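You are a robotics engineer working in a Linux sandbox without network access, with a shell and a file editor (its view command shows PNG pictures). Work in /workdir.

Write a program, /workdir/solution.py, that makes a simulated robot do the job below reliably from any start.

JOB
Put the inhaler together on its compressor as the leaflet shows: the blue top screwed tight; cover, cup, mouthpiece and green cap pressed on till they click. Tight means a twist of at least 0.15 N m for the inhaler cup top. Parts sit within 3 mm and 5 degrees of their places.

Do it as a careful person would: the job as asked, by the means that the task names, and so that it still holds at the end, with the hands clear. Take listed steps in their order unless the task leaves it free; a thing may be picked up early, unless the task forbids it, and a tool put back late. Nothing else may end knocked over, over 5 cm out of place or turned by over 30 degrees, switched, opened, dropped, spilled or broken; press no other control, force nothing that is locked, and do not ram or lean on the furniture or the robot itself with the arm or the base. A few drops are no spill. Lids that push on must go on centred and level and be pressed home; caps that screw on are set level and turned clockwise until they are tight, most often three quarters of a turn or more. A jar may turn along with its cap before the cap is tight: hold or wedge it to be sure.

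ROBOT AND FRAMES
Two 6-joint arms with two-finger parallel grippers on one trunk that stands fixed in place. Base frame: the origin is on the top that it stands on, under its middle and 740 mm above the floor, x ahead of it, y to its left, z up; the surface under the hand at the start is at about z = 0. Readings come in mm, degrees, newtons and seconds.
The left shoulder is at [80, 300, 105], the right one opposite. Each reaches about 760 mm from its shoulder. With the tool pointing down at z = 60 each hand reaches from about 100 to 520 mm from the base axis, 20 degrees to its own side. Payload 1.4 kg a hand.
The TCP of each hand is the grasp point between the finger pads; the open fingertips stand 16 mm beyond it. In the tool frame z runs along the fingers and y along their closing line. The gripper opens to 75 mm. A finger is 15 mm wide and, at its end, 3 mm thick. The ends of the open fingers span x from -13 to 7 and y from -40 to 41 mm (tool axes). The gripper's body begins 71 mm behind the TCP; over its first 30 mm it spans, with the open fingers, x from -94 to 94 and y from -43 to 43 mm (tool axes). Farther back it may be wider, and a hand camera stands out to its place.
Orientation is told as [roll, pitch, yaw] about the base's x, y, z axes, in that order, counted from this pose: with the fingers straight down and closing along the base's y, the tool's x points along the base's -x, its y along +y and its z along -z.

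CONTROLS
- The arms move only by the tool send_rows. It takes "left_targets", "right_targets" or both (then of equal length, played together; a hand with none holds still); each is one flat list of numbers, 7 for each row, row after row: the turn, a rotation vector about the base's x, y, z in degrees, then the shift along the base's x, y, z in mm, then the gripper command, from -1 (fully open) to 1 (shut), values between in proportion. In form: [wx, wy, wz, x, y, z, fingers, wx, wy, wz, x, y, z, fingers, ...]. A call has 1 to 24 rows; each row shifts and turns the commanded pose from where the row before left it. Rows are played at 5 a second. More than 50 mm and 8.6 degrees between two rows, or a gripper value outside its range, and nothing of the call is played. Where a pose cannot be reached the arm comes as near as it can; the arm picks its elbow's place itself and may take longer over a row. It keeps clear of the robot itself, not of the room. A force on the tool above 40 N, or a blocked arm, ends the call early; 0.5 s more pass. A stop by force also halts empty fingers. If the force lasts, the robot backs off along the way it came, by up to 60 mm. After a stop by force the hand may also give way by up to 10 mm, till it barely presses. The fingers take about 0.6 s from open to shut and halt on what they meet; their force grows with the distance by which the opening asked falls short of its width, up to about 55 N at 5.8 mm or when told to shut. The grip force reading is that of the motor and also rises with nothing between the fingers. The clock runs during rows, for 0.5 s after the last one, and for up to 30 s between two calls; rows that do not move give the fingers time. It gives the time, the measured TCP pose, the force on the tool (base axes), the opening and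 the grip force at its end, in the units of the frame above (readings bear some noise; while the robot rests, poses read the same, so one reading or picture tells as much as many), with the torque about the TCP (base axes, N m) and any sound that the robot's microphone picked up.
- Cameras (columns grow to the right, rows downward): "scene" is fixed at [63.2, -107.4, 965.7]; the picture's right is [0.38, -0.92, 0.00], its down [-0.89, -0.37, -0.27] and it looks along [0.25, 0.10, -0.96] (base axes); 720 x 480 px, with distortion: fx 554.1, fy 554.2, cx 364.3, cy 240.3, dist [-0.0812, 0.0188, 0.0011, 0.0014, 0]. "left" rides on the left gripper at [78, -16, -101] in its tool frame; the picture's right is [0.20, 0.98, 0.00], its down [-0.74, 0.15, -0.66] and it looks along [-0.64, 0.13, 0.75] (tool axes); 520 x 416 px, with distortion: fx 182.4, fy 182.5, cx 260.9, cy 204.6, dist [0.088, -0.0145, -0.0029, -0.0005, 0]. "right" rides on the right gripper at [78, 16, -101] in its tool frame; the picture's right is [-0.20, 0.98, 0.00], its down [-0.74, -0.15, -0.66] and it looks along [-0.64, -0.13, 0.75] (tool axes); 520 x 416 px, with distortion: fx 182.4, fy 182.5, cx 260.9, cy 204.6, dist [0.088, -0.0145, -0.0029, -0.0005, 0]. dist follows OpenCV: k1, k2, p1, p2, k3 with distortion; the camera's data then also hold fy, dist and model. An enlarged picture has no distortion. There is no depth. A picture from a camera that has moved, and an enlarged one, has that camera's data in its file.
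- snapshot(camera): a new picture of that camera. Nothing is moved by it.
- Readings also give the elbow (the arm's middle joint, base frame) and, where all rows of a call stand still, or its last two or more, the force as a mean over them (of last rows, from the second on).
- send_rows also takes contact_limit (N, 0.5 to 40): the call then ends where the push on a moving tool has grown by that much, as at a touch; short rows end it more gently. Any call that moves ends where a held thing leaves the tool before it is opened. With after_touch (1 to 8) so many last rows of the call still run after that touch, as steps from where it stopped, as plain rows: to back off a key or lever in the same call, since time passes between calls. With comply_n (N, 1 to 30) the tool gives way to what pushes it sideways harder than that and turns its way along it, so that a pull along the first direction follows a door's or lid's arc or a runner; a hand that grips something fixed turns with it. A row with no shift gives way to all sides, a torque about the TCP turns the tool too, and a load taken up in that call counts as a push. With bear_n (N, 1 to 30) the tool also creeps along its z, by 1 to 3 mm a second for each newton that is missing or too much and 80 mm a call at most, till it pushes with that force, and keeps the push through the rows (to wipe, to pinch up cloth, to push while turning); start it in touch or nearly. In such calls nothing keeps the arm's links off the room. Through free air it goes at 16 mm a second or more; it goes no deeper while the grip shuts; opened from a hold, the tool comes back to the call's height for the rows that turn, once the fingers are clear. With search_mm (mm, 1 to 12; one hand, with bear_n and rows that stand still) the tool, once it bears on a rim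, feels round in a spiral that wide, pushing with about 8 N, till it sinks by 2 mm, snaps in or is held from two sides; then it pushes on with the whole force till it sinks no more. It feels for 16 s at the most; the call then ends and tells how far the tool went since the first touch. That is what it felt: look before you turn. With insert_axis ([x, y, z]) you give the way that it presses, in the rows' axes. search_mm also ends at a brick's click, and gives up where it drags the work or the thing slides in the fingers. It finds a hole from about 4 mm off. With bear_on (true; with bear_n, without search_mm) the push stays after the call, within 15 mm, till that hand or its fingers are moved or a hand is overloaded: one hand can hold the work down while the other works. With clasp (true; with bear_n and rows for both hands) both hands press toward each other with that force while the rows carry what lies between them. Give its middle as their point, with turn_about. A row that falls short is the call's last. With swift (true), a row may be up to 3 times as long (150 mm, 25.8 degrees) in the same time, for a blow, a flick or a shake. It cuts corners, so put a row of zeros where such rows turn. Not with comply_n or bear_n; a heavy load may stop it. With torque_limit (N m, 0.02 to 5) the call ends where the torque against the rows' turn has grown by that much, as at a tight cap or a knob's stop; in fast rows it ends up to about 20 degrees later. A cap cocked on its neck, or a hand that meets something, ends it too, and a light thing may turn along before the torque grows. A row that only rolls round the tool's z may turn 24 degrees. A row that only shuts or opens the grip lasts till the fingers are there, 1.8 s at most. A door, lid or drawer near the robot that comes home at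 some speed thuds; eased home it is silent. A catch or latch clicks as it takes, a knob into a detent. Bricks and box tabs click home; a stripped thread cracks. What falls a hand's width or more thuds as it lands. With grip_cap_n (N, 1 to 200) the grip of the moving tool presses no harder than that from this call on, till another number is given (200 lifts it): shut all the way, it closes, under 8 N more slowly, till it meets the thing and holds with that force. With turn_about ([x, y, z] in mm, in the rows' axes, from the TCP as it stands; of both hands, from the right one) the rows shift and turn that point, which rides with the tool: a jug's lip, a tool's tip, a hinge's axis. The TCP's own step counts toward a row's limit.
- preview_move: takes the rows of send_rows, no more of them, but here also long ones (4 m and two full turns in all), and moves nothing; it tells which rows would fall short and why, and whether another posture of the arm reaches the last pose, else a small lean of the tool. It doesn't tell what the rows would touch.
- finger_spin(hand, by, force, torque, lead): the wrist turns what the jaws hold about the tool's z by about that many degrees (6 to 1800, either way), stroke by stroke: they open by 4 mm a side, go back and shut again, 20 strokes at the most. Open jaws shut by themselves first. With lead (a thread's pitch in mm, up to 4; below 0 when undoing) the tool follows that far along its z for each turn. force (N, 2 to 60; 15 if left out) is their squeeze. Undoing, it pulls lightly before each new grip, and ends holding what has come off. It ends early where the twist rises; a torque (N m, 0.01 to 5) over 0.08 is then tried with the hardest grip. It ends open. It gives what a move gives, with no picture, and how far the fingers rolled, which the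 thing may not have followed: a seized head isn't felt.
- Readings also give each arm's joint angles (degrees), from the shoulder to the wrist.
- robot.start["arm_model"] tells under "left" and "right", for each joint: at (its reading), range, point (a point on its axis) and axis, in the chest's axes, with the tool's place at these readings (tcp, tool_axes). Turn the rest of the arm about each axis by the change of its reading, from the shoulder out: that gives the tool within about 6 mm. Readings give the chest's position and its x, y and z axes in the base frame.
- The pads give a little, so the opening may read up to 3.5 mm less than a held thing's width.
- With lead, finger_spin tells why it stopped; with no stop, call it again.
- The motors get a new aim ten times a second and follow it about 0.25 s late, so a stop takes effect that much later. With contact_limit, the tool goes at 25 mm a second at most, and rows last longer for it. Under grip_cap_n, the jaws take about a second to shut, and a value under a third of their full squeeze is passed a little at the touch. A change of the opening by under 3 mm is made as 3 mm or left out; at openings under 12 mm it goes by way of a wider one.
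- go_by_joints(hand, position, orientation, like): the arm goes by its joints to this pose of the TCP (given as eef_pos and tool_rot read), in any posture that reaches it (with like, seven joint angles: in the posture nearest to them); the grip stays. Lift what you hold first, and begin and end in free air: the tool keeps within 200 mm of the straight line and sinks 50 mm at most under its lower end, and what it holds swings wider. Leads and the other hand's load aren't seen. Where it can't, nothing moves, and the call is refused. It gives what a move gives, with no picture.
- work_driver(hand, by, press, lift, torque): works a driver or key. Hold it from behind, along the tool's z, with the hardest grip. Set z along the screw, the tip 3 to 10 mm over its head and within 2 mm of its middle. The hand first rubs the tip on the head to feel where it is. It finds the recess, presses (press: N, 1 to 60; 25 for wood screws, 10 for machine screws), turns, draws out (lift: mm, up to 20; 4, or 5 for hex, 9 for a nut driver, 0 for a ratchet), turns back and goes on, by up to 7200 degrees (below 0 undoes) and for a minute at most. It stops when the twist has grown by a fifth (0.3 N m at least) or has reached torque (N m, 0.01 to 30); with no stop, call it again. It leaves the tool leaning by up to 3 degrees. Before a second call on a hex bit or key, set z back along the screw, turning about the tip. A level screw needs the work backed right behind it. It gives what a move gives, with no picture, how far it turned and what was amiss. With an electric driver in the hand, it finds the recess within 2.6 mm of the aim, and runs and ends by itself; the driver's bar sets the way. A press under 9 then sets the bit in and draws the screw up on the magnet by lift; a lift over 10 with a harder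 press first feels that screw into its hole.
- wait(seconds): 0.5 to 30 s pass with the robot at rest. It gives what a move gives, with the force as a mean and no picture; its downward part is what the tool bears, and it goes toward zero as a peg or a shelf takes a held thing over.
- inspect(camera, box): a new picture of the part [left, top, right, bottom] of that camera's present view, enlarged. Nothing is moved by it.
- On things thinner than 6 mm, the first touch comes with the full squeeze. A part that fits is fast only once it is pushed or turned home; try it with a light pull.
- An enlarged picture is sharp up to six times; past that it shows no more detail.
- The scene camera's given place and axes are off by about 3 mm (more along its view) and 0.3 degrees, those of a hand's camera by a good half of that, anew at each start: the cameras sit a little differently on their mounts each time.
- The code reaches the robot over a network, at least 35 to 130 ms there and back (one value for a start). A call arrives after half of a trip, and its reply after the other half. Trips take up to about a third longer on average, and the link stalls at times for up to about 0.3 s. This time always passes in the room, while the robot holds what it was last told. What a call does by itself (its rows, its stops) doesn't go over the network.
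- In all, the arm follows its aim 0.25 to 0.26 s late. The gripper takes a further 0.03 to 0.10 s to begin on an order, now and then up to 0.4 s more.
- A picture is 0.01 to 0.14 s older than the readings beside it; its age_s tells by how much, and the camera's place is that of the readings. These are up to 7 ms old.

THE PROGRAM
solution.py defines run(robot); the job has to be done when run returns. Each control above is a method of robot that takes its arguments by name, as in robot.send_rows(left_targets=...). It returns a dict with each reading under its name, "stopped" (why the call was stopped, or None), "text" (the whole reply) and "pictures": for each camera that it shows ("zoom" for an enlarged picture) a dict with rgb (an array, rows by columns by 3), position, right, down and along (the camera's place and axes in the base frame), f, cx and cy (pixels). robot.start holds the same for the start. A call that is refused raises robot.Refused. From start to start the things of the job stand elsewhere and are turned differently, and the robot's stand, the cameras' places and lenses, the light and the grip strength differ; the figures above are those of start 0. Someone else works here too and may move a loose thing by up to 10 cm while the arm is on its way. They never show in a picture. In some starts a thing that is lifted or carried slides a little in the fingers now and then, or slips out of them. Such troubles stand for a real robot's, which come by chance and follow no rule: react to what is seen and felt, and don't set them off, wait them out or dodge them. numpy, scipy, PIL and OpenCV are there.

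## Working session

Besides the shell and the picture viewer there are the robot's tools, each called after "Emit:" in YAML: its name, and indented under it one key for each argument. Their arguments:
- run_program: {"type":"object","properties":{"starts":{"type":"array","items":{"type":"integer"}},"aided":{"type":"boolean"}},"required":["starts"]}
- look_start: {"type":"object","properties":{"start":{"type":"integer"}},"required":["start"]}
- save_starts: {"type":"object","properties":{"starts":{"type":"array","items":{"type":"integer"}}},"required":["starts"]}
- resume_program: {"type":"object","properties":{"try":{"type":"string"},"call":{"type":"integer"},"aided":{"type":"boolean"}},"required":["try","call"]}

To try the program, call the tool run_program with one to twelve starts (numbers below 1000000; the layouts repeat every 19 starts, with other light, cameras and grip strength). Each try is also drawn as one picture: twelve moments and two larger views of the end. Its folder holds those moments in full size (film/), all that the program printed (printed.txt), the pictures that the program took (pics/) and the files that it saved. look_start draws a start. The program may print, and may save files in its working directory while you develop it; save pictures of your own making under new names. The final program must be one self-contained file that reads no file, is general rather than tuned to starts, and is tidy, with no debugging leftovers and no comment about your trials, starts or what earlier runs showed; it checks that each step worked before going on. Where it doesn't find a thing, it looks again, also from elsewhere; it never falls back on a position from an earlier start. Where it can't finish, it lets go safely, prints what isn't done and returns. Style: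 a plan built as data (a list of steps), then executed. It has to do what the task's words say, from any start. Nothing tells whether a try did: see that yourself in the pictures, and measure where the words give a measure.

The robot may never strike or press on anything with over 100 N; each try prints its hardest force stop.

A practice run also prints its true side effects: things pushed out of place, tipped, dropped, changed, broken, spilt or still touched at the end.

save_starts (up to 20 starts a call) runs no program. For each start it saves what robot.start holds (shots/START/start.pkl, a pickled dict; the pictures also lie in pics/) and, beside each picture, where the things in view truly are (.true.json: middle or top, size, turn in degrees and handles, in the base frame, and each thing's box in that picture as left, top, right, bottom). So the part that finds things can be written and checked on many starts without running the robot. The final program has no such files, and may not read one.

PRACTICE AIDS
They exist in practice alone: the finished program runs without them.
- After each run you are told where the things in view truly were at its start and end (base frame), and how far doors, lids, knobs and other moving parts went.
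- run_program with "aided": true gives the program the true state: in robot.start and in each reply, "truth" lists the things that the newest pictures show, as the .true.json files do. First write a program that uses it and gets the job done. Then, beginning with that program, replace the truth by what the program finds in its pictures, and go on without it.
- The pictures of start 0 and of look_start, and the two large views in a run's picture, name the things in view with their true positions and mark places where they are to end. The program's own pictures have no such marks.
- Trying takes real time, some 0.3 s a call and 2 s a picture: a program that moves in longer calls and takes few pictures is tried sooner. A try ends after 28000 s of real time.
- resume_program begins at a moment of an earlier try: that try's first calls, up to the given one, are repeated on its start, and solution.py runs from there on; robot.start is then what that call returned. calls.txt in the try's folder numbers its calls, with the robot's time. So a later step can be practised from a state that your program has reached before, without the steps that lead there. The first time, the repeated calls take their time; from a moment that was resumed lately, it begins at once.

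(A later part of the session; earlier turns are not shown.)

View /tmp/m.jpg

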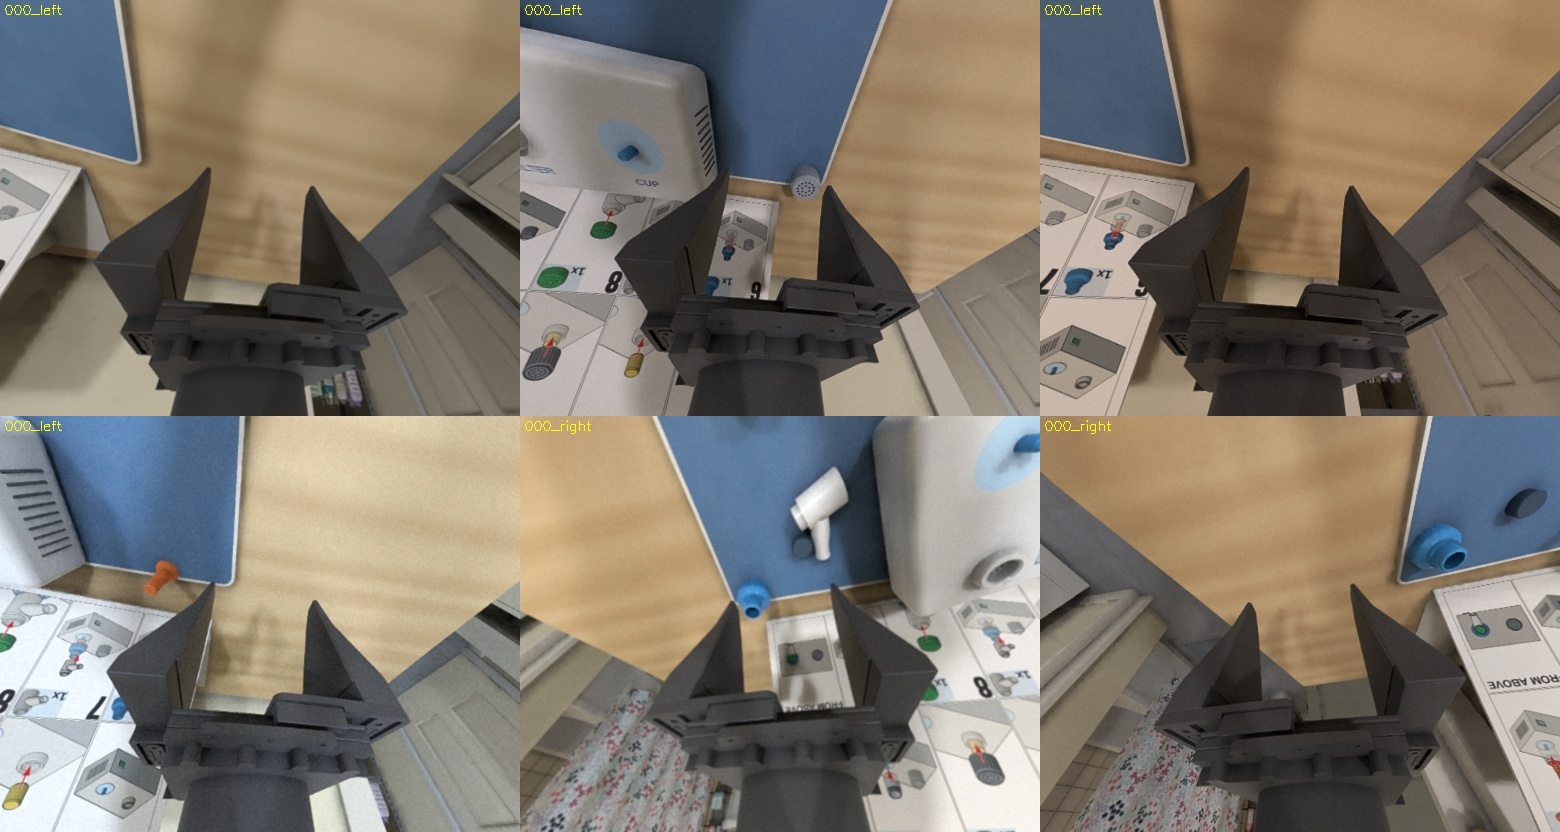

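```bash
cd /workdir && wc -l src/*.py && cat build.sh && cat src/job.py
```

```text
   202 src/arm.py
   171 src/debug.py
    18 src/e1.py
    31 src/e2.py
    26 src/e3.py
    23 src/e4.py
    37 src/e5.py
    20 src/e6.py
    34 src/exp_common.py
   273 src/eyes.py
   192 src/find.py
   189 src/geo.py
   407 src/job.py
   240 src/models.py
   339 src/plan.py
     1 src/two.py
   452 src/vision.py
    24 src/x1.py
    44 src/x2.py
    40 src/x3.py
  2763 total
#!/bin/bash
# build.sh [extra pieces]
cd /workdir/src; cat geo.py vision.py models.py arm.py find.py plan.py eyes.py job.py $(for f in "$@"; do echo $f.py; done) > ../solution.py; cd ..; python -c "import ast;ast.parse(open('solution.py').read())"; wc -l solution.py


# ---------------------------------------------------------------- the steps

Held = namedtuple("Held", "name grip width seated unseen", defaults=[False])
LOOKOUTS = ((70, 12, (290, 340, 140)), (0, 15, (290, 290, 150)), (-35, 20, (260, 170, 160)),
            (-80, 25, (320, 170, 170)), (-125, 20, (220, 170, 150)))
ASIDES = np.array([(0, 0), (0, 0), (0, 0), (1.8, 0), (-1.8, 0), (0, 1.8), (0, -1.8), (0, 0), (3.5, 0), (-3.5, 0)])
TRIES = 9
SNUG, TIGHT = 0.2, 0.25  # N m


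class Job:
    def __init__(self, robot):
        self.rig, self.world = Rig(robot), World()
        self.eyes, self.arms = Eyes(self.rig, self.world), list(self.rig.arms.values())
        self.asides = None

    @property
    def clicked(self):
        return self.rig.clicks > 0

    # moving about and searching

    def parkings(self, arm):
        """The posture out of the way that hides least from the scene camera, and one that shows the rest."""
        postures = [np.r_[swivel, PARKED[arm.hand][1:]] for swivel in range(-110, 1, 5)]
        eye = self.eyes.lenses["scene"].eye
        hidden = np.array([robot_screen(arm.hand, q)[0].hides(eye, WORK_AREA) for q in postures])
        best = np.argmin(hidden.mean(1) + [abs(q[0] + 70) / 8000 for q in postures])
        return postures[best], postures[np.argmin((hidden * (0.1 + hidden[best])).sum(1))]

    def travel(self, arm, goal):
        arm.go(route(self.world, arm, goal), pace=1.1 if arm.held else 1.4)
        arm.take_aim()

    def park(self, arm, choice=0):
        goal = self.parkings(arm)[choice]
        if np.abs(arm.q - goal).max() > 5:
            self.travel(arm, goal)

    def get_ready(self):
        for arm in self.arms:
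            arm.take_aim()
            arm.go([arm.joints_at(shifted(arm.tool, (-60, 0, 20))), self.parkings(arm)[0]], pace=1.4)

    def vantages(self):
        """Cameras to look from, each brought into place as it is asked for."""
        for choice in (0, 1):
            for arm in self.arms:
                self.park(arm, choice)
            yield "scene"
        for arm in self.arms:
            s = SIDE[arm.hand]
            for yaw, lean, (x, y, z) in LOOKOUTS:
                q = arm.joints_at(pose(tool_axes(yaw * s, lean), (x, y * s, z)))
                if np.min(clearance(self.world, arm, q[None], arm.width)) > 20:
                    self.travel(arm, q)
                    yield arm.hand
            self.park(arm)

    def search(self, *names):
        def missing():
            return [name for name in names if name not in self.world.places or name in self.world.doubted]

        self.eyes.hunches = {}
        for camera in self.vantages() if missing() else ():
            self.eyes.survey(camera, missing())
            if not missing():
                return
        for name, hunch in self.eyes.hunches.items():
            self.world.put(name, hunch.T)
        if missing():
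            raise Setback("not found: " + ", ".join(missing()))

    # handling a part

    def reach_for(self, move, part):
        """Bring the hand before a part, opened so wide that its camera sees it."""
        arm = move.arm
        self.park(self.rig.arms[OTHER[arm.hand]])
        arm.width = min(75.0, move.width + part.play + GAPE)
        self.travel(arm, arm.joints_at(backed(move.pick, STANDOFF)))

    def grasp(self, name, planner):
        """Shut the fingers on a part in the way that a planner finds best."""
        part, world, missed = PARTS[name], self.world, None
        for _ in range(4):
            self.search(name)
            if missed and gap(missed.start, world.places[name])[0] < 25:
                world.shunned.append(missed.pick)
                missed.arm.doubt = missed.arm.doubt + 4 * DRIFT
            move = planner(world, self.arms, name)
            arm, was = move.arm, move.start
            world.put(name, was)
            self.reach_for(move, part)
            missed = None if self.eyes.check_part(arm, name) else move
            if not missed and np.all(np.less(gap(was, world.righted(name)), (10, 10))):
                break
        else:
            raise Setback(f"the {name} keeps eluding the hand")
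        place, seated = world.righted(name), world.on_seat(name)
        pick = place @ inv(was) @ move.pick
        arm.width = move.width + part.play
        arm.go(arm.line(backed(pick, STANDOFF * 0.6), pick), pace=0.6)
        arm.trim(np.zeros(3), pick[:3, 3], 0.8)
        grip = pose((inv(move.pick) @ was)[:3, :3], apply(inv(arm.tool), place[:3, 3]))
        world.handled[name] += 1
        world.doubted.add(name)
        arm.fingers(0.0, part.squeeze)
        widths = holds_of(name).widths
        arm.held = Held(name, grip, widths[np.argmin(np.abs(widths - 1.2 - arm.read("opening")))], seated)
        arm.check_hold()
        del world.places[name]
        return move

    def take(self, name):
        """Pick a part up in a way that brings it nearer to its seat."""
        move = self.grasp(name, plan_move)
        arm = move.arm
        arm.go(arm.line(shifted(arm.tool, UP * lift_for(self.world, name, move.start))), pace=0.7)
        arm.held = arm.held._replace(seated=False)
        self.eyes.check_grip(arm)
        return move

    def let_go(self, arm):
        """Open the fingers and draw the hand back. A part that is left on its seat is looked at."""
        held, arm.held = arm.held, None
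        self.world.put(held.name, arm.tool @ held.grip)
        self.world.doubted.add(held.name)
        arm.fingers(held.width + PARTS[held.name].play)
        arm.go(arm.line(backed(arm.tool, STANDOFF)), pace=0.7)
        if held.seated:
            self.eyes.check_seat(arm, held.name)

    def set_down(self, move):
        arm, name = move.arm, move.arm.held.name
        self.travel(arm, arm.joints_at(shifted(move.goal @ inv(arm.held.grip), UP * 25)))
        self.eyes.get_bearings(arm)
        self.eyes.check_grip(arm)
        if move.has_slid():
            raise Setback(f"the {name} has slid in the fingers")
        arm.follow(arm.line(shifted(move.goal @ inv(arm.held.grip), -UP * 1.5)), pace=0.4)
        self.let_go(arm)
        self.world.put(name, move.goal)

    def line_up(self, move, goal):
        """Hold the part just over the rim of its seat, where a dip of the shoulder will lead it in."""
        arm, name = move.arm, move.arm.held.name
        part = PARTS[name]
        rim = goal[:3, 3] + UP * (part.sink - 1)
        for _ in range(5):
            self.eyes.sight_seat(arm, name)
            if move.has_slid():
                raise Setback(f"the {name} has slid in the fingers")
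            held, origin = arm.tool @ arm.held.grip, arm.held.grip[:3, 3]
            slant = arm.rates(origin)[1] / arm.rates(origin)[1, 2]
            over, askew = held[2, 3] - goal[2, 3], gap(held, goal)[1] > 1.6
            miss = math.dist(held[:3, 3], rim + slant * (held[2, 3] - rim[2]))
            if miss < 0.6 and over < part.sink + 7.5 and not askew:
                return
            height = part.sink + 4 if miss < 3 and over < part.clear + 9 else part.clear + 6
            wanted = pose(goal[:3, :3], rim + slant * (goal[2, 3] + height - rim[2]))
            if askew or gap(held, wanted)[0] > 3.5:
                arm.go(arm.line(wanted @ inv(arm.held.grip)), pace=0.5)
            arm.trim(origin, wanted[:3, 3], 0.45)
        if miss > 3 or math.hypot(*(apply(arm.tool, origin) - wanted[:3, 3])[:2]) > 1.5:
            raise Setback(f"the {name} can't be lined up")

    def settle(self, arm, goal):
        """Lower a part that is lined up, stirring it where it catches. Gives whether it went in."""
        part, origin = PARTS[arm.held.name], arm.held.grip[:3, 3]

        def height():
            return (apply(arm.tool, origin) - goal[:3, 3])[2]

        bottom = max(part.sink - 10.0, 0.0)
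        entered = part.rise + 3 if part.stroke else (part.sink + bottom - 1) / 2
        arm.dip(origin, height() - bottom)
        for sideways in (0.7, 1.4, 2.2):
            if height() > entered:
                arm.stir(origin, sideways, 5.0 * part.clicks)
        if height() > entered:
            return False
        arm.follow(arm.line(shifted(goal @ inv(arm.held.grip), UP * part.rise * 0.3)), pace=0.3)
        return part.clicks or height() < part.rise + 3

    def lower(self, move):
        """Look at the seat from above, then lower the part onto it. Where it lands on a rim, try a little aside."""
        arm, goal, name = move.arm, move.goal, move.arm.held.name
        part, self.rig.clicks = PARTS[name], 0
        tool, low = goal @ inv(arm.held.grip), part.clear + HOVER
        heights = np.linspace(np.clip(DECK + 55 - camera_height(tool), low, 90), low, 5)
        postures = arm.joints_at(shifted(tool, np.outer(heights, UP)))
        self.travel(arm, postures[np.argmax(np.minimum(joint_room(postures), 3.0))])
        ahead = unit((goal[:3, 3] - apply(arm.tool, self.eyes.mounts[arm.hand][:3, 3])) * (1, 1, 0))
        for _ in range(3):
            tried = shifted(goal, next(self.asides) @ np.array([ahead, np.cross(UP, ahead)]))
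            self.line_up(move, tried)
            if self.settle(arm, tried):
                arm.held = arm.held._replace(seated=True)
                return
            arm.follow(arm.line(shifted(tried @ inv(arm.held.grip), UP * (part.sink + 5))), pace=0.5)
        arm.doubt = arm.doubt + 2 * DRIFT
        raise Setback(f"the {name} doesn't go onto its seat")

    def insert(self, name):
        """Take a part, change the hold on the way if need be, and lower it onto its seat."""
        for _ in range(5):
            move = None if any(arm.held for arm in self.arms) else self.take(name)
            if not move or move.has_slid(3.0, 5.0):
                move = plan_move(self.world, self.arms, name)
            if move.final:
                self.lower(move)
                return move
            self.set_down(move)
        raise Setback(f"no good hold on the {name}")

    def face(self, arm, sweep, within):
        """Turn a held part clockwise on its seat, look, and make up for a small miss. Gives what is left to turn."""
        name = arm.held.name
        for _ in range(0 if PARTS[name].round else 4):
            if abs(sweep) > within:
                way = arm.arc(arm.tool, self.world.seat(name)[:3, 3], sweep)
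                arm.follow(way, pace=0.8, lead=lead_for(arm.hand, way[-1], -UP * 3.0), torque_limit=TIGHT)
            self.eyes.check_seat(arm, name)
            sweep = self.world.yaw_left(name, arm.tool @ arm.held.grip)
            if not within < abs(sweep) < 10:
                break
        return sweep

    def press(self, arm):
        """Push the held part straight down, harder and harder till it clicks."""
        name, origin, clicks = arm.held.name, arm.held.grip[:3, 3], self.rig.clicks
        start, home = apply(arm.tool, origin), self.world.seat(name)[2, 3]
        arm.follow(arm.line(shifted(arm.tool, -UP * max(start[2] - home, 1.0))), pace=0.3)
        eased, lead = arm.aim, lead_for(arm.hand, arm.q, -UP, apply(arm.told, origin))
        for force in range(6, 28, 3):
            now = apply(arm.tool, origin)
            if now[2] < home - 7 - force / 2 and not self.clicked:  # nothing bears it, so it is beside its seat
                arm.held = arm.held._replace(seated=False, unseen=True)
            if self.rig.clicks > clicks or math.dist(now[:2], start[:2]) > 15 or not arm.held.seated:
                break
            arm.play(np.linspace(arm.aim, eased + lead * force, 4)[[1, 2, 3, 3]],
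                     grip_cap_n=max(PARTS[name].squeeze, 1.5 * force))
            if force in (21, 24) and self.rig.clicks == clicks:
                arm.stir(origin, 2.0, 0.0)
        arm.play(np.linspace(arm.aim, eased, 6)[[1, 2, 3, 4, 5, 5]])
        if not self.clicked:
            raise Setback(f"the {name} doesn't click")

    def stroke(self, arm, first, axis, sweep, pace=1.2, push=0.0):
        """Turn the tool clockwise about an upright axis, leg by leg. Gives the way it took.

        It ends early where the twist rises, or where the fingers roll on the part and stray from the axis.
        """
        way, steps = arm.arc(first, axis, sweep), int(8.5 * pace)
        try:
            for leg in (way[k:k + steps] for k in range(1, len(way), steps)):
                arm.follow(leg, pace, lead=lead_for(arm.hand, leg[-1], -UP * push), torque_limit=SNUG)
                if arm.twist(axis) > SNUG or math.dist(arm.tool[:2, 3], arm.tool_at(leg[-1])[:2, 3]) > 7:
                    break
        except Setback:
            arm.follow(arm.line(turned(arm.tool, -UP * 7.0, axis)), pace=0.4)
        return way[:1 + np.argmin(np.linalg.norm(way - arm.q, axis=1))]

    def twist_released(self, arm, axis, width):
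        """Open the fingers. The twist that leaves the arm is the one that the part had borne."""
        borne = arm.twist(axis)
        arm.play([arm.aim], width)
        arm.play([arm.aim] * 3)
        return borne - arm.twist(axis)

    # the three ways to fit a part; each takes up the work where an earlier attempt left it

    def set_in(self, name):
        if not self.world.is_home(name):
            self.let_go(self.insert(name).arm)

    def press_on(self, name):
        """A part that has to face a certain way is set on loosely, then taken anew from above and turned."""
        part, world = PARTS[name], self.world
        if not (world.stands(name, part.sink - 1.5) or self.clicked and world.on_seat(name)):
            arm = self.insert(name).arm
            if part.round and not self.clicked:
                self.press(arm)
            self.let_go(arm)
        for _ in range(7):
            if self.clicked and world.is_home(name):
                return
            if self.clicked and not world.stands(name, part.sink):
                world.doubted.add(name)
            down = self.clicked and world.stands(name, SEATED)
            move = self.grasp(name, plan_turn)
            if abs(self.face(move.arm, move.sweep, 1.2)) < 10 and move.final and not down:
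                self.press(move.arm)
                self.face(move.arm, 0.0, 2.5)
            self.let_go(move.arm)
        if not self.clicked:
            raise Setback(f"the {name} doesn't click")

    def screw_on(self, name):
        """Start the thread, then turn stroke by stroke. The grip slips before anything else can give."""
        part, world = PARTS[name], self.world
        axis = world.seat(name)[:3, 3]
        if not world.stands(name, part.rise + 3):
            move = self.insert(name)
            first = shifted(move.goal @ inv(move.arm.held.grip), UP * part.rise * 0.3)
            self.stroke(move.arm, first, axis, part.stroke, push=2.0)
            self.let_go(move.arm)
        for squeeze in (20.0, 20.0, 26.0, 32.0):
            move = plan_turn(world, self.arms, name)
            arm, width, rise = move.arm, move.width + part.play, move.start[2, 3] - axis[2]
            lowest = shifted(move.pick, -UP * rise)
            self.reach_for(move, part)
            self.eyes.check_seat(arm, name)
            arm.width = width
            arm.go(arm.line(move.pick), pace=0.7)
            for _ in range(int(rise / PITCH * 360 / move.sweep) + 3):
                arm.fingers(0.0, squeeze)
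                rise = max(0.0, rise - PITCH * move.sweep / 360)
                way = self.stroke(arm, shifted(lowest, UP * rise), axis, move.sweep, 1.2 if rise > 1.5 else 0.6)
                twist = self.twist_released(arm, axis, width)
                arm.go(way[::-1], pace=1.5)
                if twist > TIGHT:
                    break
            arm.go(arm.line(backed(arm.tool, STANDOFF)), pace=0.7)
            self.eyes.check_seat(arm, name)
            if twist > TIGHT and world.is_home(name):
                return
        raise Setback(f"the {name} doesn't get tight")

    # checking and trying again

    def recover(self):
        """Get the hands clear after a setback. A part that is on its seat is left there, another stays in the hand."""
        for arm in self.arms:
            with contextlib.suppress(*MISHAPS):
                if arm.held and arm.held.seated:
                    self.let_go(arm)
                elif arm.held:
                    arm.fingers(0.0, PARTS[arm.held.name].squeeze)
                    arm.check_hold()
            with contextlib.suppress(*MISHAPS):
                if not arm.held:
                    arm.fingers(max(arm.width, arm.read("opening") + 10, 30))
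                if np.any(np.less(clearance(self.world, arm, arm.q[None], arm.width), [[60], [20]])):
                    arm.go(arm.line(shifted(arm.tool, UP * 30) if arm.held else backed(arm.tool, STANDOFF)), pace=0.6)

    def carry_out(self, name, action):
        """One step of the plan: do it, check it, and try again after a setback."""
        self.rig.clicks, self.asides, self.world.shunned = 0, itertools.cycle(ASIDES), []
        for attempt in range(TRIES):
            try:
                self.search("compressor", *([] if any(arm.held for arm in self.arms) else [name]))
                action(self, name)
                if not self.world.is_home(name):
                    raise Setback(f"the {name} isn't home")
                self.world.fitted.append(name)
                self.world.put(name, self.world.seat(name))
                return
            except MISHAPS as mishap:
                print(f"{name}: {mishap}; trying again")
                self.world.shunned += [arm.tool for arm in self.arms]
                self.recover()
                if attempt % 3 == 2:
                    self.put_aside()
        raise Setback(f"the {name} could not be fitted")

    def put_aside(self):
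        """Set down what a hand still holds."""
        for arm in self.arms * 3:
            with contextlib.suppress(*MISHAPS):
                if arm.held:
                    self.set_down(plan_drop(self.world, arm))

    def stand_down(self):
        self.put_aside()
        for arm in self.arms:
            with contextlib.suppress(*MISHAPS):
                self.park(arm)


PLAN = [
    ("filter", Job.set_in),
    ("cover", Job.press_on),
    ("cup", Job.press_on),
    ("cone", Job.set_in),
    ("top", Job.screw_on),
    ("mouthpiece", Job.press_on),
    ("cap", Job.press_on),
]


def run(robot):
    job = Job(robot)
    try:
        job.get_ready()
        with contextlib.suppress(*MISHAPS):
            job.search("compressor", *PARTS)
        for name, action in PLAN:
            job.carry_out(name, action)
    except MISHAPS as mishap:
        print(f"Stopped: {mishap}.")
    job.stand_down()
    left = [name for name, _ in PLAN if name not in job.world.fitted]
    print("Not fitted: " + ", ".join(left) if left else "The inhaler is put together.")
```

```bash
cd /workdir && cat src/eyes.py
```

```text
# ---------------------------------------------------------------- looking

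FOUND, SURE = 0.45, 0.55
FINDING_ORDER = ("cone", "cap", "top", "filter", "mouthpiece", "cover", "cup")
WORK_AREA = corners(range(125, 500, 25), range(-425, 426, 25), (20, 70))


def robot_screen(hand, q, width=75.0):
    T, joints, _ = chain(hand, q)
    middles = np.vstack([hand_middles(hand, T, width), LINK_BALLS[:, :6] @ joints, FOOT[hand], FOOT[hand] - 60 * UP])
    return Balls(np.column_stack([middles, np.r_[HAND_BALLS[hand][:, 3], LINK_BALLS[:, 6], 50, 45]])), np.eye(4)


def around(point, reach):
    return point + corners(*[(-reach, reach)] * 3)


def nearest_turn(P, like):
    """A round part's pose, turned about its own axis to be most like another."""
    return pose(swing(like[:3, 2], P[:3, 2]) @ like[:3, :3], P[:3, 3])


class Eyes:
    """Takes pictures, and from them keeps the world and the arms' errors up to date."""

    def __init__(self, rig, world):
        self.rig, self.world, self.hunches = rig, world, {}
        self.lenses = {camera: View(pic) for camera, pic in rig.robot.start["pictures"].items()}
        self.casts = {camera: np.zeros(3, np.float32) for camera in self.lenses}
        self.mounts = {hand: inv(arm.told) @ self.lenses[hand].told for hand, arm in rig.arms.items()}

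    def view(self, camera, points=None):
        """A new picture, enlarged on some points if they are given."""
        lens = self.place(camera, self.lenses[camera])
        view = View(self.rig.picture(camera, None if points is None else lens.box(points)), self.casts[camera])
        if camera in SIDE:
            self.rig.arms[camera].told = view.told @ inv(self.mounts[camera])
        return self.place(camera, view)

    def place(self, camera, view):
        """Give a view its best known pose, and the parts of the robot that stand before it."""
        arms = self.rig.arms
        view.T = arms[camera].tool @ self.mounts[camera] if camera in arms else self.lenses[camera].T
        view.screens = [(hand_shape(arm.read("opening")), arm.tool) for arm in arms.values()]
        view.screens += [robot_screen(hand, arm.q, arm.read("opening")) for hand, arm in arms.items() if hand != camera]
        return view

    def obstacles(self, skip=()):
        """What may hide an edge: the things that stand about, and those in the hands."""
        held = [(SHAPES[arm.held.name], arm.tool @ arm.held.grip) for arm in self.rig.arms.values()
                if arm.held and arm.held.name not in skip]
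        return self.world.things(skip=(*skip, "board", "leaflet", "plates")) + held

    def balance(self, camera, view):
        """Learn a camera's colour cast from the mat on the board."""
        points = apply(self.world.places["board"], corners(range(-240, 241, 12), range(-112, 113, 12), [BOARD_TOP]))
        colours = view.sample(view.project(points)[None])[0] + self.casts[camera]
        mat = view.sees(points, self.obstacles(), 6.0) & (likeness(colours, MAT * (1, 1, 2, 2)) > 0.4)
        if mat.sum() > 40:
            cast = np.float32([0, *(np.median(colours[mat, 1:], 0) - MAT[:2])])
            view.features += self.casts[camera] - cast
            self.casts[camera] = cast

    def correct(self, arm, items, others, pivot, noise, enough=0.4, sign=-1.0):
        """Learn an arm's error from things that its camera sees (sign -1), or that it holds (sign 1)."""
        rates = np.vstack([joint_rates(arm.hand, arm.q, pivot), np.eye(3, 6)]).T
        in_depth = 0.005 * np.r_[pivot - items[0][0].eye, 0, 0, 0]
        noise = np.diag(np.repeat(noise, 3)) ** 2 + np.outer(in_depth, in_depth)
        spread = rates @ arm.doubt @ rates.T + noise
        sizes, ways = np.linalg.eigh(spread)
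        starts = corners(*[(0, -1.4, 1.4) if k >= 4 and size > 45 else [0] for k, size in enumerate(sizes)])
        result = max((fit(items, (ways * np.sqrt(sizes)).T, pivot, others, 3, start) for start in starts),
                     key=lambda result: result.evidence)
        if result.support < enough or result.count < 25:
            return False
        gain = arm.doubt @ rates.T @ np.linalg.inv(spread)
        arm.error = arm.error + sign * gain @ np.r_[apply(result.move, pivot) - pivot, turn_of(result.move[:3, :3])]
        arm.doubt = arm.doubt - gain @ (spread - result.spread) @ gain.T
        return True

    def get_bearings(self, arm):
        """A wide picture from the hand, set right by the things in it."""
        world, view = self.world, self.view(arm.hand)
        loose = [name for name in ("board", *PARTS) if name in world.places and name not in (*world.fitted, "cup")]
        items = [(view, SHAPES[name], world.places[name], 1.0 if name == "board" else 0.5) for name in loose]
        items += assembly_items([view], world, world.places["compressor"]) if "compressor" in world.places else []
        others = self.obstacles(skip=(*loose, "compressor", *world.fitted))
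        for _ in range(2):
            if self.correct(arm, items, others, apply(arm.tool, (0, 0, STANDOFF)), (1.2, 0.3)):
                break
            arm.doubt = arm.doubt + 3 * DRIFT
        self.balance(arm.hand, self.place(arm.hand, view))
        return view

    def sight_assembly(self, arm, name, points):
        """Set an arm right by the compressor, with a close picture of some points. Gives that picture."""
        world = self.world
        views = [self.get_bearings(arm), self.view(arm.hand, points())]
        if arm.held:
            self.check_grip(arm, views[1])
        items = assembly_items(views, world, world.places["compressor"])
        pivot = world.seat(name)[:3, 3] + UP * PARTS[name].sink
        if not self.correct(arm, items, self.obstacles(skip=("compressor", *world.fitted)), pivot, (0.2, 0.2), 0.3):
            world.doubted.add("compressor")
            raise Setback("the compressor isn't where it was")
        return self.place(arm.hand, views[1])

    def overview(self, points):
        """The scene camera's picture of the compressor and some points, set right by the compressor; or None."""
        T = self.world.places["compressor"]
        view = self.view("scene", np.vstack([apply(T, corners((-88, 88), (-58, 58), [DECK])), points]))
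        result = fit(assembly_items([view], self.world, T), motions_of(np.diag([2, 2, 0.3]), [UP]), T[:3, 3],
                     self.obstacles(skip=("compressor", *self.world.fitted)))
        view.T = inv(result.move) @ view.T
        return view if result.support > 0.55 - 0.02 * len(self.world.fitted) and result.count > 40 else None

    def sight_seat(self, arm, name):
        """Bring the known places of a held part and of its seat into agreement with the pictures."""
        def held():
            return apply(arm.tool @ arm.held.grip, PARTS[name].points)

        self.sight_assembly(arm, name, lambda: np.vstack([held(), around(self.world.seat(name)[:3, 3], 18)]))
        view = self.overview(held())
        if view and view.sees(held()).mean() > 0.5:
            T = arm.tool @ arm.held.grip
            items = [(view, SHAPES[name], T, 1.0)]
            self.correct(arm, items, self.obstacles(skip=(name,)), T[:3, 3], (0.6, 0.8), sign=1.0)

    def check_grip(self, arm, view=None):
        """See how the part sits between the fingers; it may have slid along them or swung round."""
        name, part, tool = arm.held.name, PARTS[arm.held.name], arm.tool
        arm.check_hold()
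        T, tcp, (x, y, z) = tool @ arm.held.grip, tool[:3, 3], tool[:3, :3].T

        def tried(view, P, slide):
            spins = [] if isinstance(part.looks[0], Lathe) else [P[:3, 2] * 4.0 * slide]
            motions = motions_of([x * 2.2 * slide, y * 1.2, z * 2.2 * slide],
                                 [x * 1.2, y * 5.0 * slide, z * 1.2, *spins])
            fits = [fit([(view, look, P, 1.0)], motions, tcp, self.obstacles(skip=(name,))) for look in part.looks]
            result = max(fits, key=lambda result: result.support)
            return result._replace(move=nearest_turn(result.move @ P, P) if part.round else result.move @ P)

        view = view or self.view(arm.hand, apply(T, part.points * 1.3))
        best, slid = tried(view, T, 1.0), tried(view, T, 3.0)
        best = slid if slid.support > best.support + 0.07 else best
        if best.support < 0.35 and not arm.held.seated:
            view = self.view(arm.hand, around(tcp + 8 * z, part.shape.radius + 8))
            starts = [shifted(turned(T, y * swung, tcp), z * out) for swung in range(-90, 91, 18) for out in (0, 7)]
            slid = max((tried(view, P, 1.6) for P in starts), key=lambda result: result.evidence)
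            best = slid if slid.support > max(best.support + 0.12, 0.33) else best
        unseen = best.support < 0.2 and not arm.held.seated and self.world.handled[name] < 4
        arm.held = arm.held._replace(grip=inv(tool) @ (best.move if best.support > 0.25 else T), unseen=unseen)

    def check_part(self, arm, name):
        """Look closely at a part that the hand is about to take; False if it should be in sight and isn't."""
        if self.world.on_seat(name):
            self.check_seat(arm, name)
            return True
        self.get_bearings(arm)
        part, T = PARTS[name], self.world.places[name]
        spot = apply(T, part.shape.centre)
        for reach in (0.0, 25.0):
            view = self.view(arm.hand, around(spot, part.shape.radius + reach))
            sighting = recognise(view, self.world, name, spot, [T], 20.0 + reach)
            if sighting.score > FOUND:
                break
        else:
            hidden = view.sees(apply(T, part.points), self.obstacles(skip=(name, "compressor"))).mean() < 0.3
            if not hidden:
                self.world.forget(name)
            return hidden
        found = max((sighting.T @ flip for flip in part.flips), key=lambda P: P[:3, 2] @ T[:3, 2])
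        self.world.put(name, nearest_turn(found, T) if part.round else found)
        return True

    def find_on_seat(self, views, name, like=None):
        """Look for a part on its seat or just above it: first how high it stands, then which way it faces."""
        part, seat = PARTS[name], self.world.seat(name)
        like = seat if like is None else pose(levelled(like)[:3, :3], seat[:3, 3])
        motions = motions_of(np.diag([1.0, 1.0, 2.5]), list(np.eye(3)[:2] * 3.0) + ([] if part.round else [UP * 6.0]))

        def tried(T):
            items = [(view, part.shape, T, 1.0) for view in views]
            result = fit(items, motions, T[:3, 3], self.obstacles(skip=(name,)))
            return result._replace(move=result.move @ T)

        def score(result):
            return result.support * min(1.0, result.count / 20) - 0.003 * max(0.0, result.move[2, 3] - seat[2, 3])

        best = max((tried(shifted(like, UP * rise)) for rise in np.arange(0, part.sink + 1, 5.0)), key=score)
        if not part.round:
            others = [tried(pose((like @ T)[:3, :3], best.move[:3, 3])) for T in TURNS[1:]]
            best = max([best] + others, key=lambda result: result.evidence + 2.0 * (gap(result.move, like)[1] < 12))
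        if part.round and self.rig.clicks and score(best) < 0.35:  # the click tells more than a faint picture
            return Sighting(like, SURE)
        return Sighting(best.move if score(best) > 0.25 else None, score(best))

    def check_seat(self, arm, name):
        """Look how a part sits on the compressor, held or let go."""
        world, part = self.world, PARTS[name]
        points = apply(world.seat(name), part.points)
        points = np.vstack([points - UP * 12, points + UP * 12])
        close = self.sight_assembly(arm, name, lambda: points)
        like = arm.tool @ arm.held.grip if arm.held else world.places.get(name)
        T = self.find_on_seat([close], name, like).T if part.round else None
        if T is None:
            T = self.find_on_seat(list(filter(None, [close, self.overview(points)])), name, like).T
        if T is None:
            world.forget(name)
            raise Setback(f"the {name} isn't on its seat")
        if arm.held:
            arm.held = arm.held._replace(grip=inv(arm.tool) @ T)
        else:
            world.put(name, T)

    def survey(self, camera, names):
        """Look for things from where a camera stands."""
        world, arm = self.world, self.rig.arms.get(camera)
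        wide = self.get_bearings(arm) if arm and "board" in world.places else self.view(camera)
        if "board" not in world.places:
            found = find_board(wide)
            if not found:
                return
            world.put("board", found[0])
            self.lenses[camera].T = wide.T = found[1] @ wide.T
            self.balance(camera, wide)
        if "compressor" in names:
            self.find_compressor(camera, wide)
        if "compressor" in world.places:
            if "leaflet" not in world.places:
                world.put("leaflet", find_leaflet(wide, world))
            for name in [name for name in FINDING_ORDER if name in names]:
                self.find_part(camera, wide, name)

    def find_compressor(self, camera, wide):
        world, fits, motions = self.world, [], motions_of(np.diag([6, 6, 0.5]), [UP * 5])
        guesses = [T for name, T in world.places.items() if name == "compressor"] + compressor_guesses(wide, world)
        for middle in guesses[:1 + ("compressor" in world.places)]:
            view = self.view(camera, apply(middle, corners((-110, 110), (-80, 80), (0, 90 + 15 * len(world.fitted)))))
            for T in guesses:
                result = fit(assembly_items([view], world, T), motions, T[:3, 3], searches=3)
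                T = levelled(result.move @ T)
                fits.append((result, T, view.sees(apply(T, corners((SOCKET, SPIGOT), (-10, 10), [DECK + 5]))).all()))
        most = max(result.count for result, _, _ in fits) + 1
        score, T, whole = max(((result.support * min(1.0, 0.3 + result.count / most), T, whole)
                               for result, T, whole in fits), key=lambda f: f[0])
        if score > 0.5 - 0.03 * len(world.fitted) and whole:
            world.put("compressor", T)

    def find_part(self, camera, wide, name):
        """Put a part where it is seen for sure; of weaker sightings the best is kept as a hunch."""
        world = self.world

        def sightings():
            if name in world.handled:
                T, score = self.find_on_seat([self.view(camera, around(world.seat(name)[:3, 3] + UP * 20, 42))], name)
                yield T, score + 0.15
            for height in (20.0, DECK + 12) if name in world.handled else (20.0,):
                for spot in part_spots(wide, world, name, height):
                    yield recognise(self.view(camera, around(spot, 42)), world, name, spot)

        best = self.hunches.pop(name, Sighting(None, FOUND - 0.03))
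        for T, score in sightings():
            if T is not None:
                best = max(best, Sighting(T, score - world.mistrust(name, T)), key=lambda sighting: sighting.score)
            if best.score > SURE + 0.03:
                break
        if best.score > SURE:
            world.put(name, best.T)
        elif best.T is not None:
            self.hunches[name] = best
```

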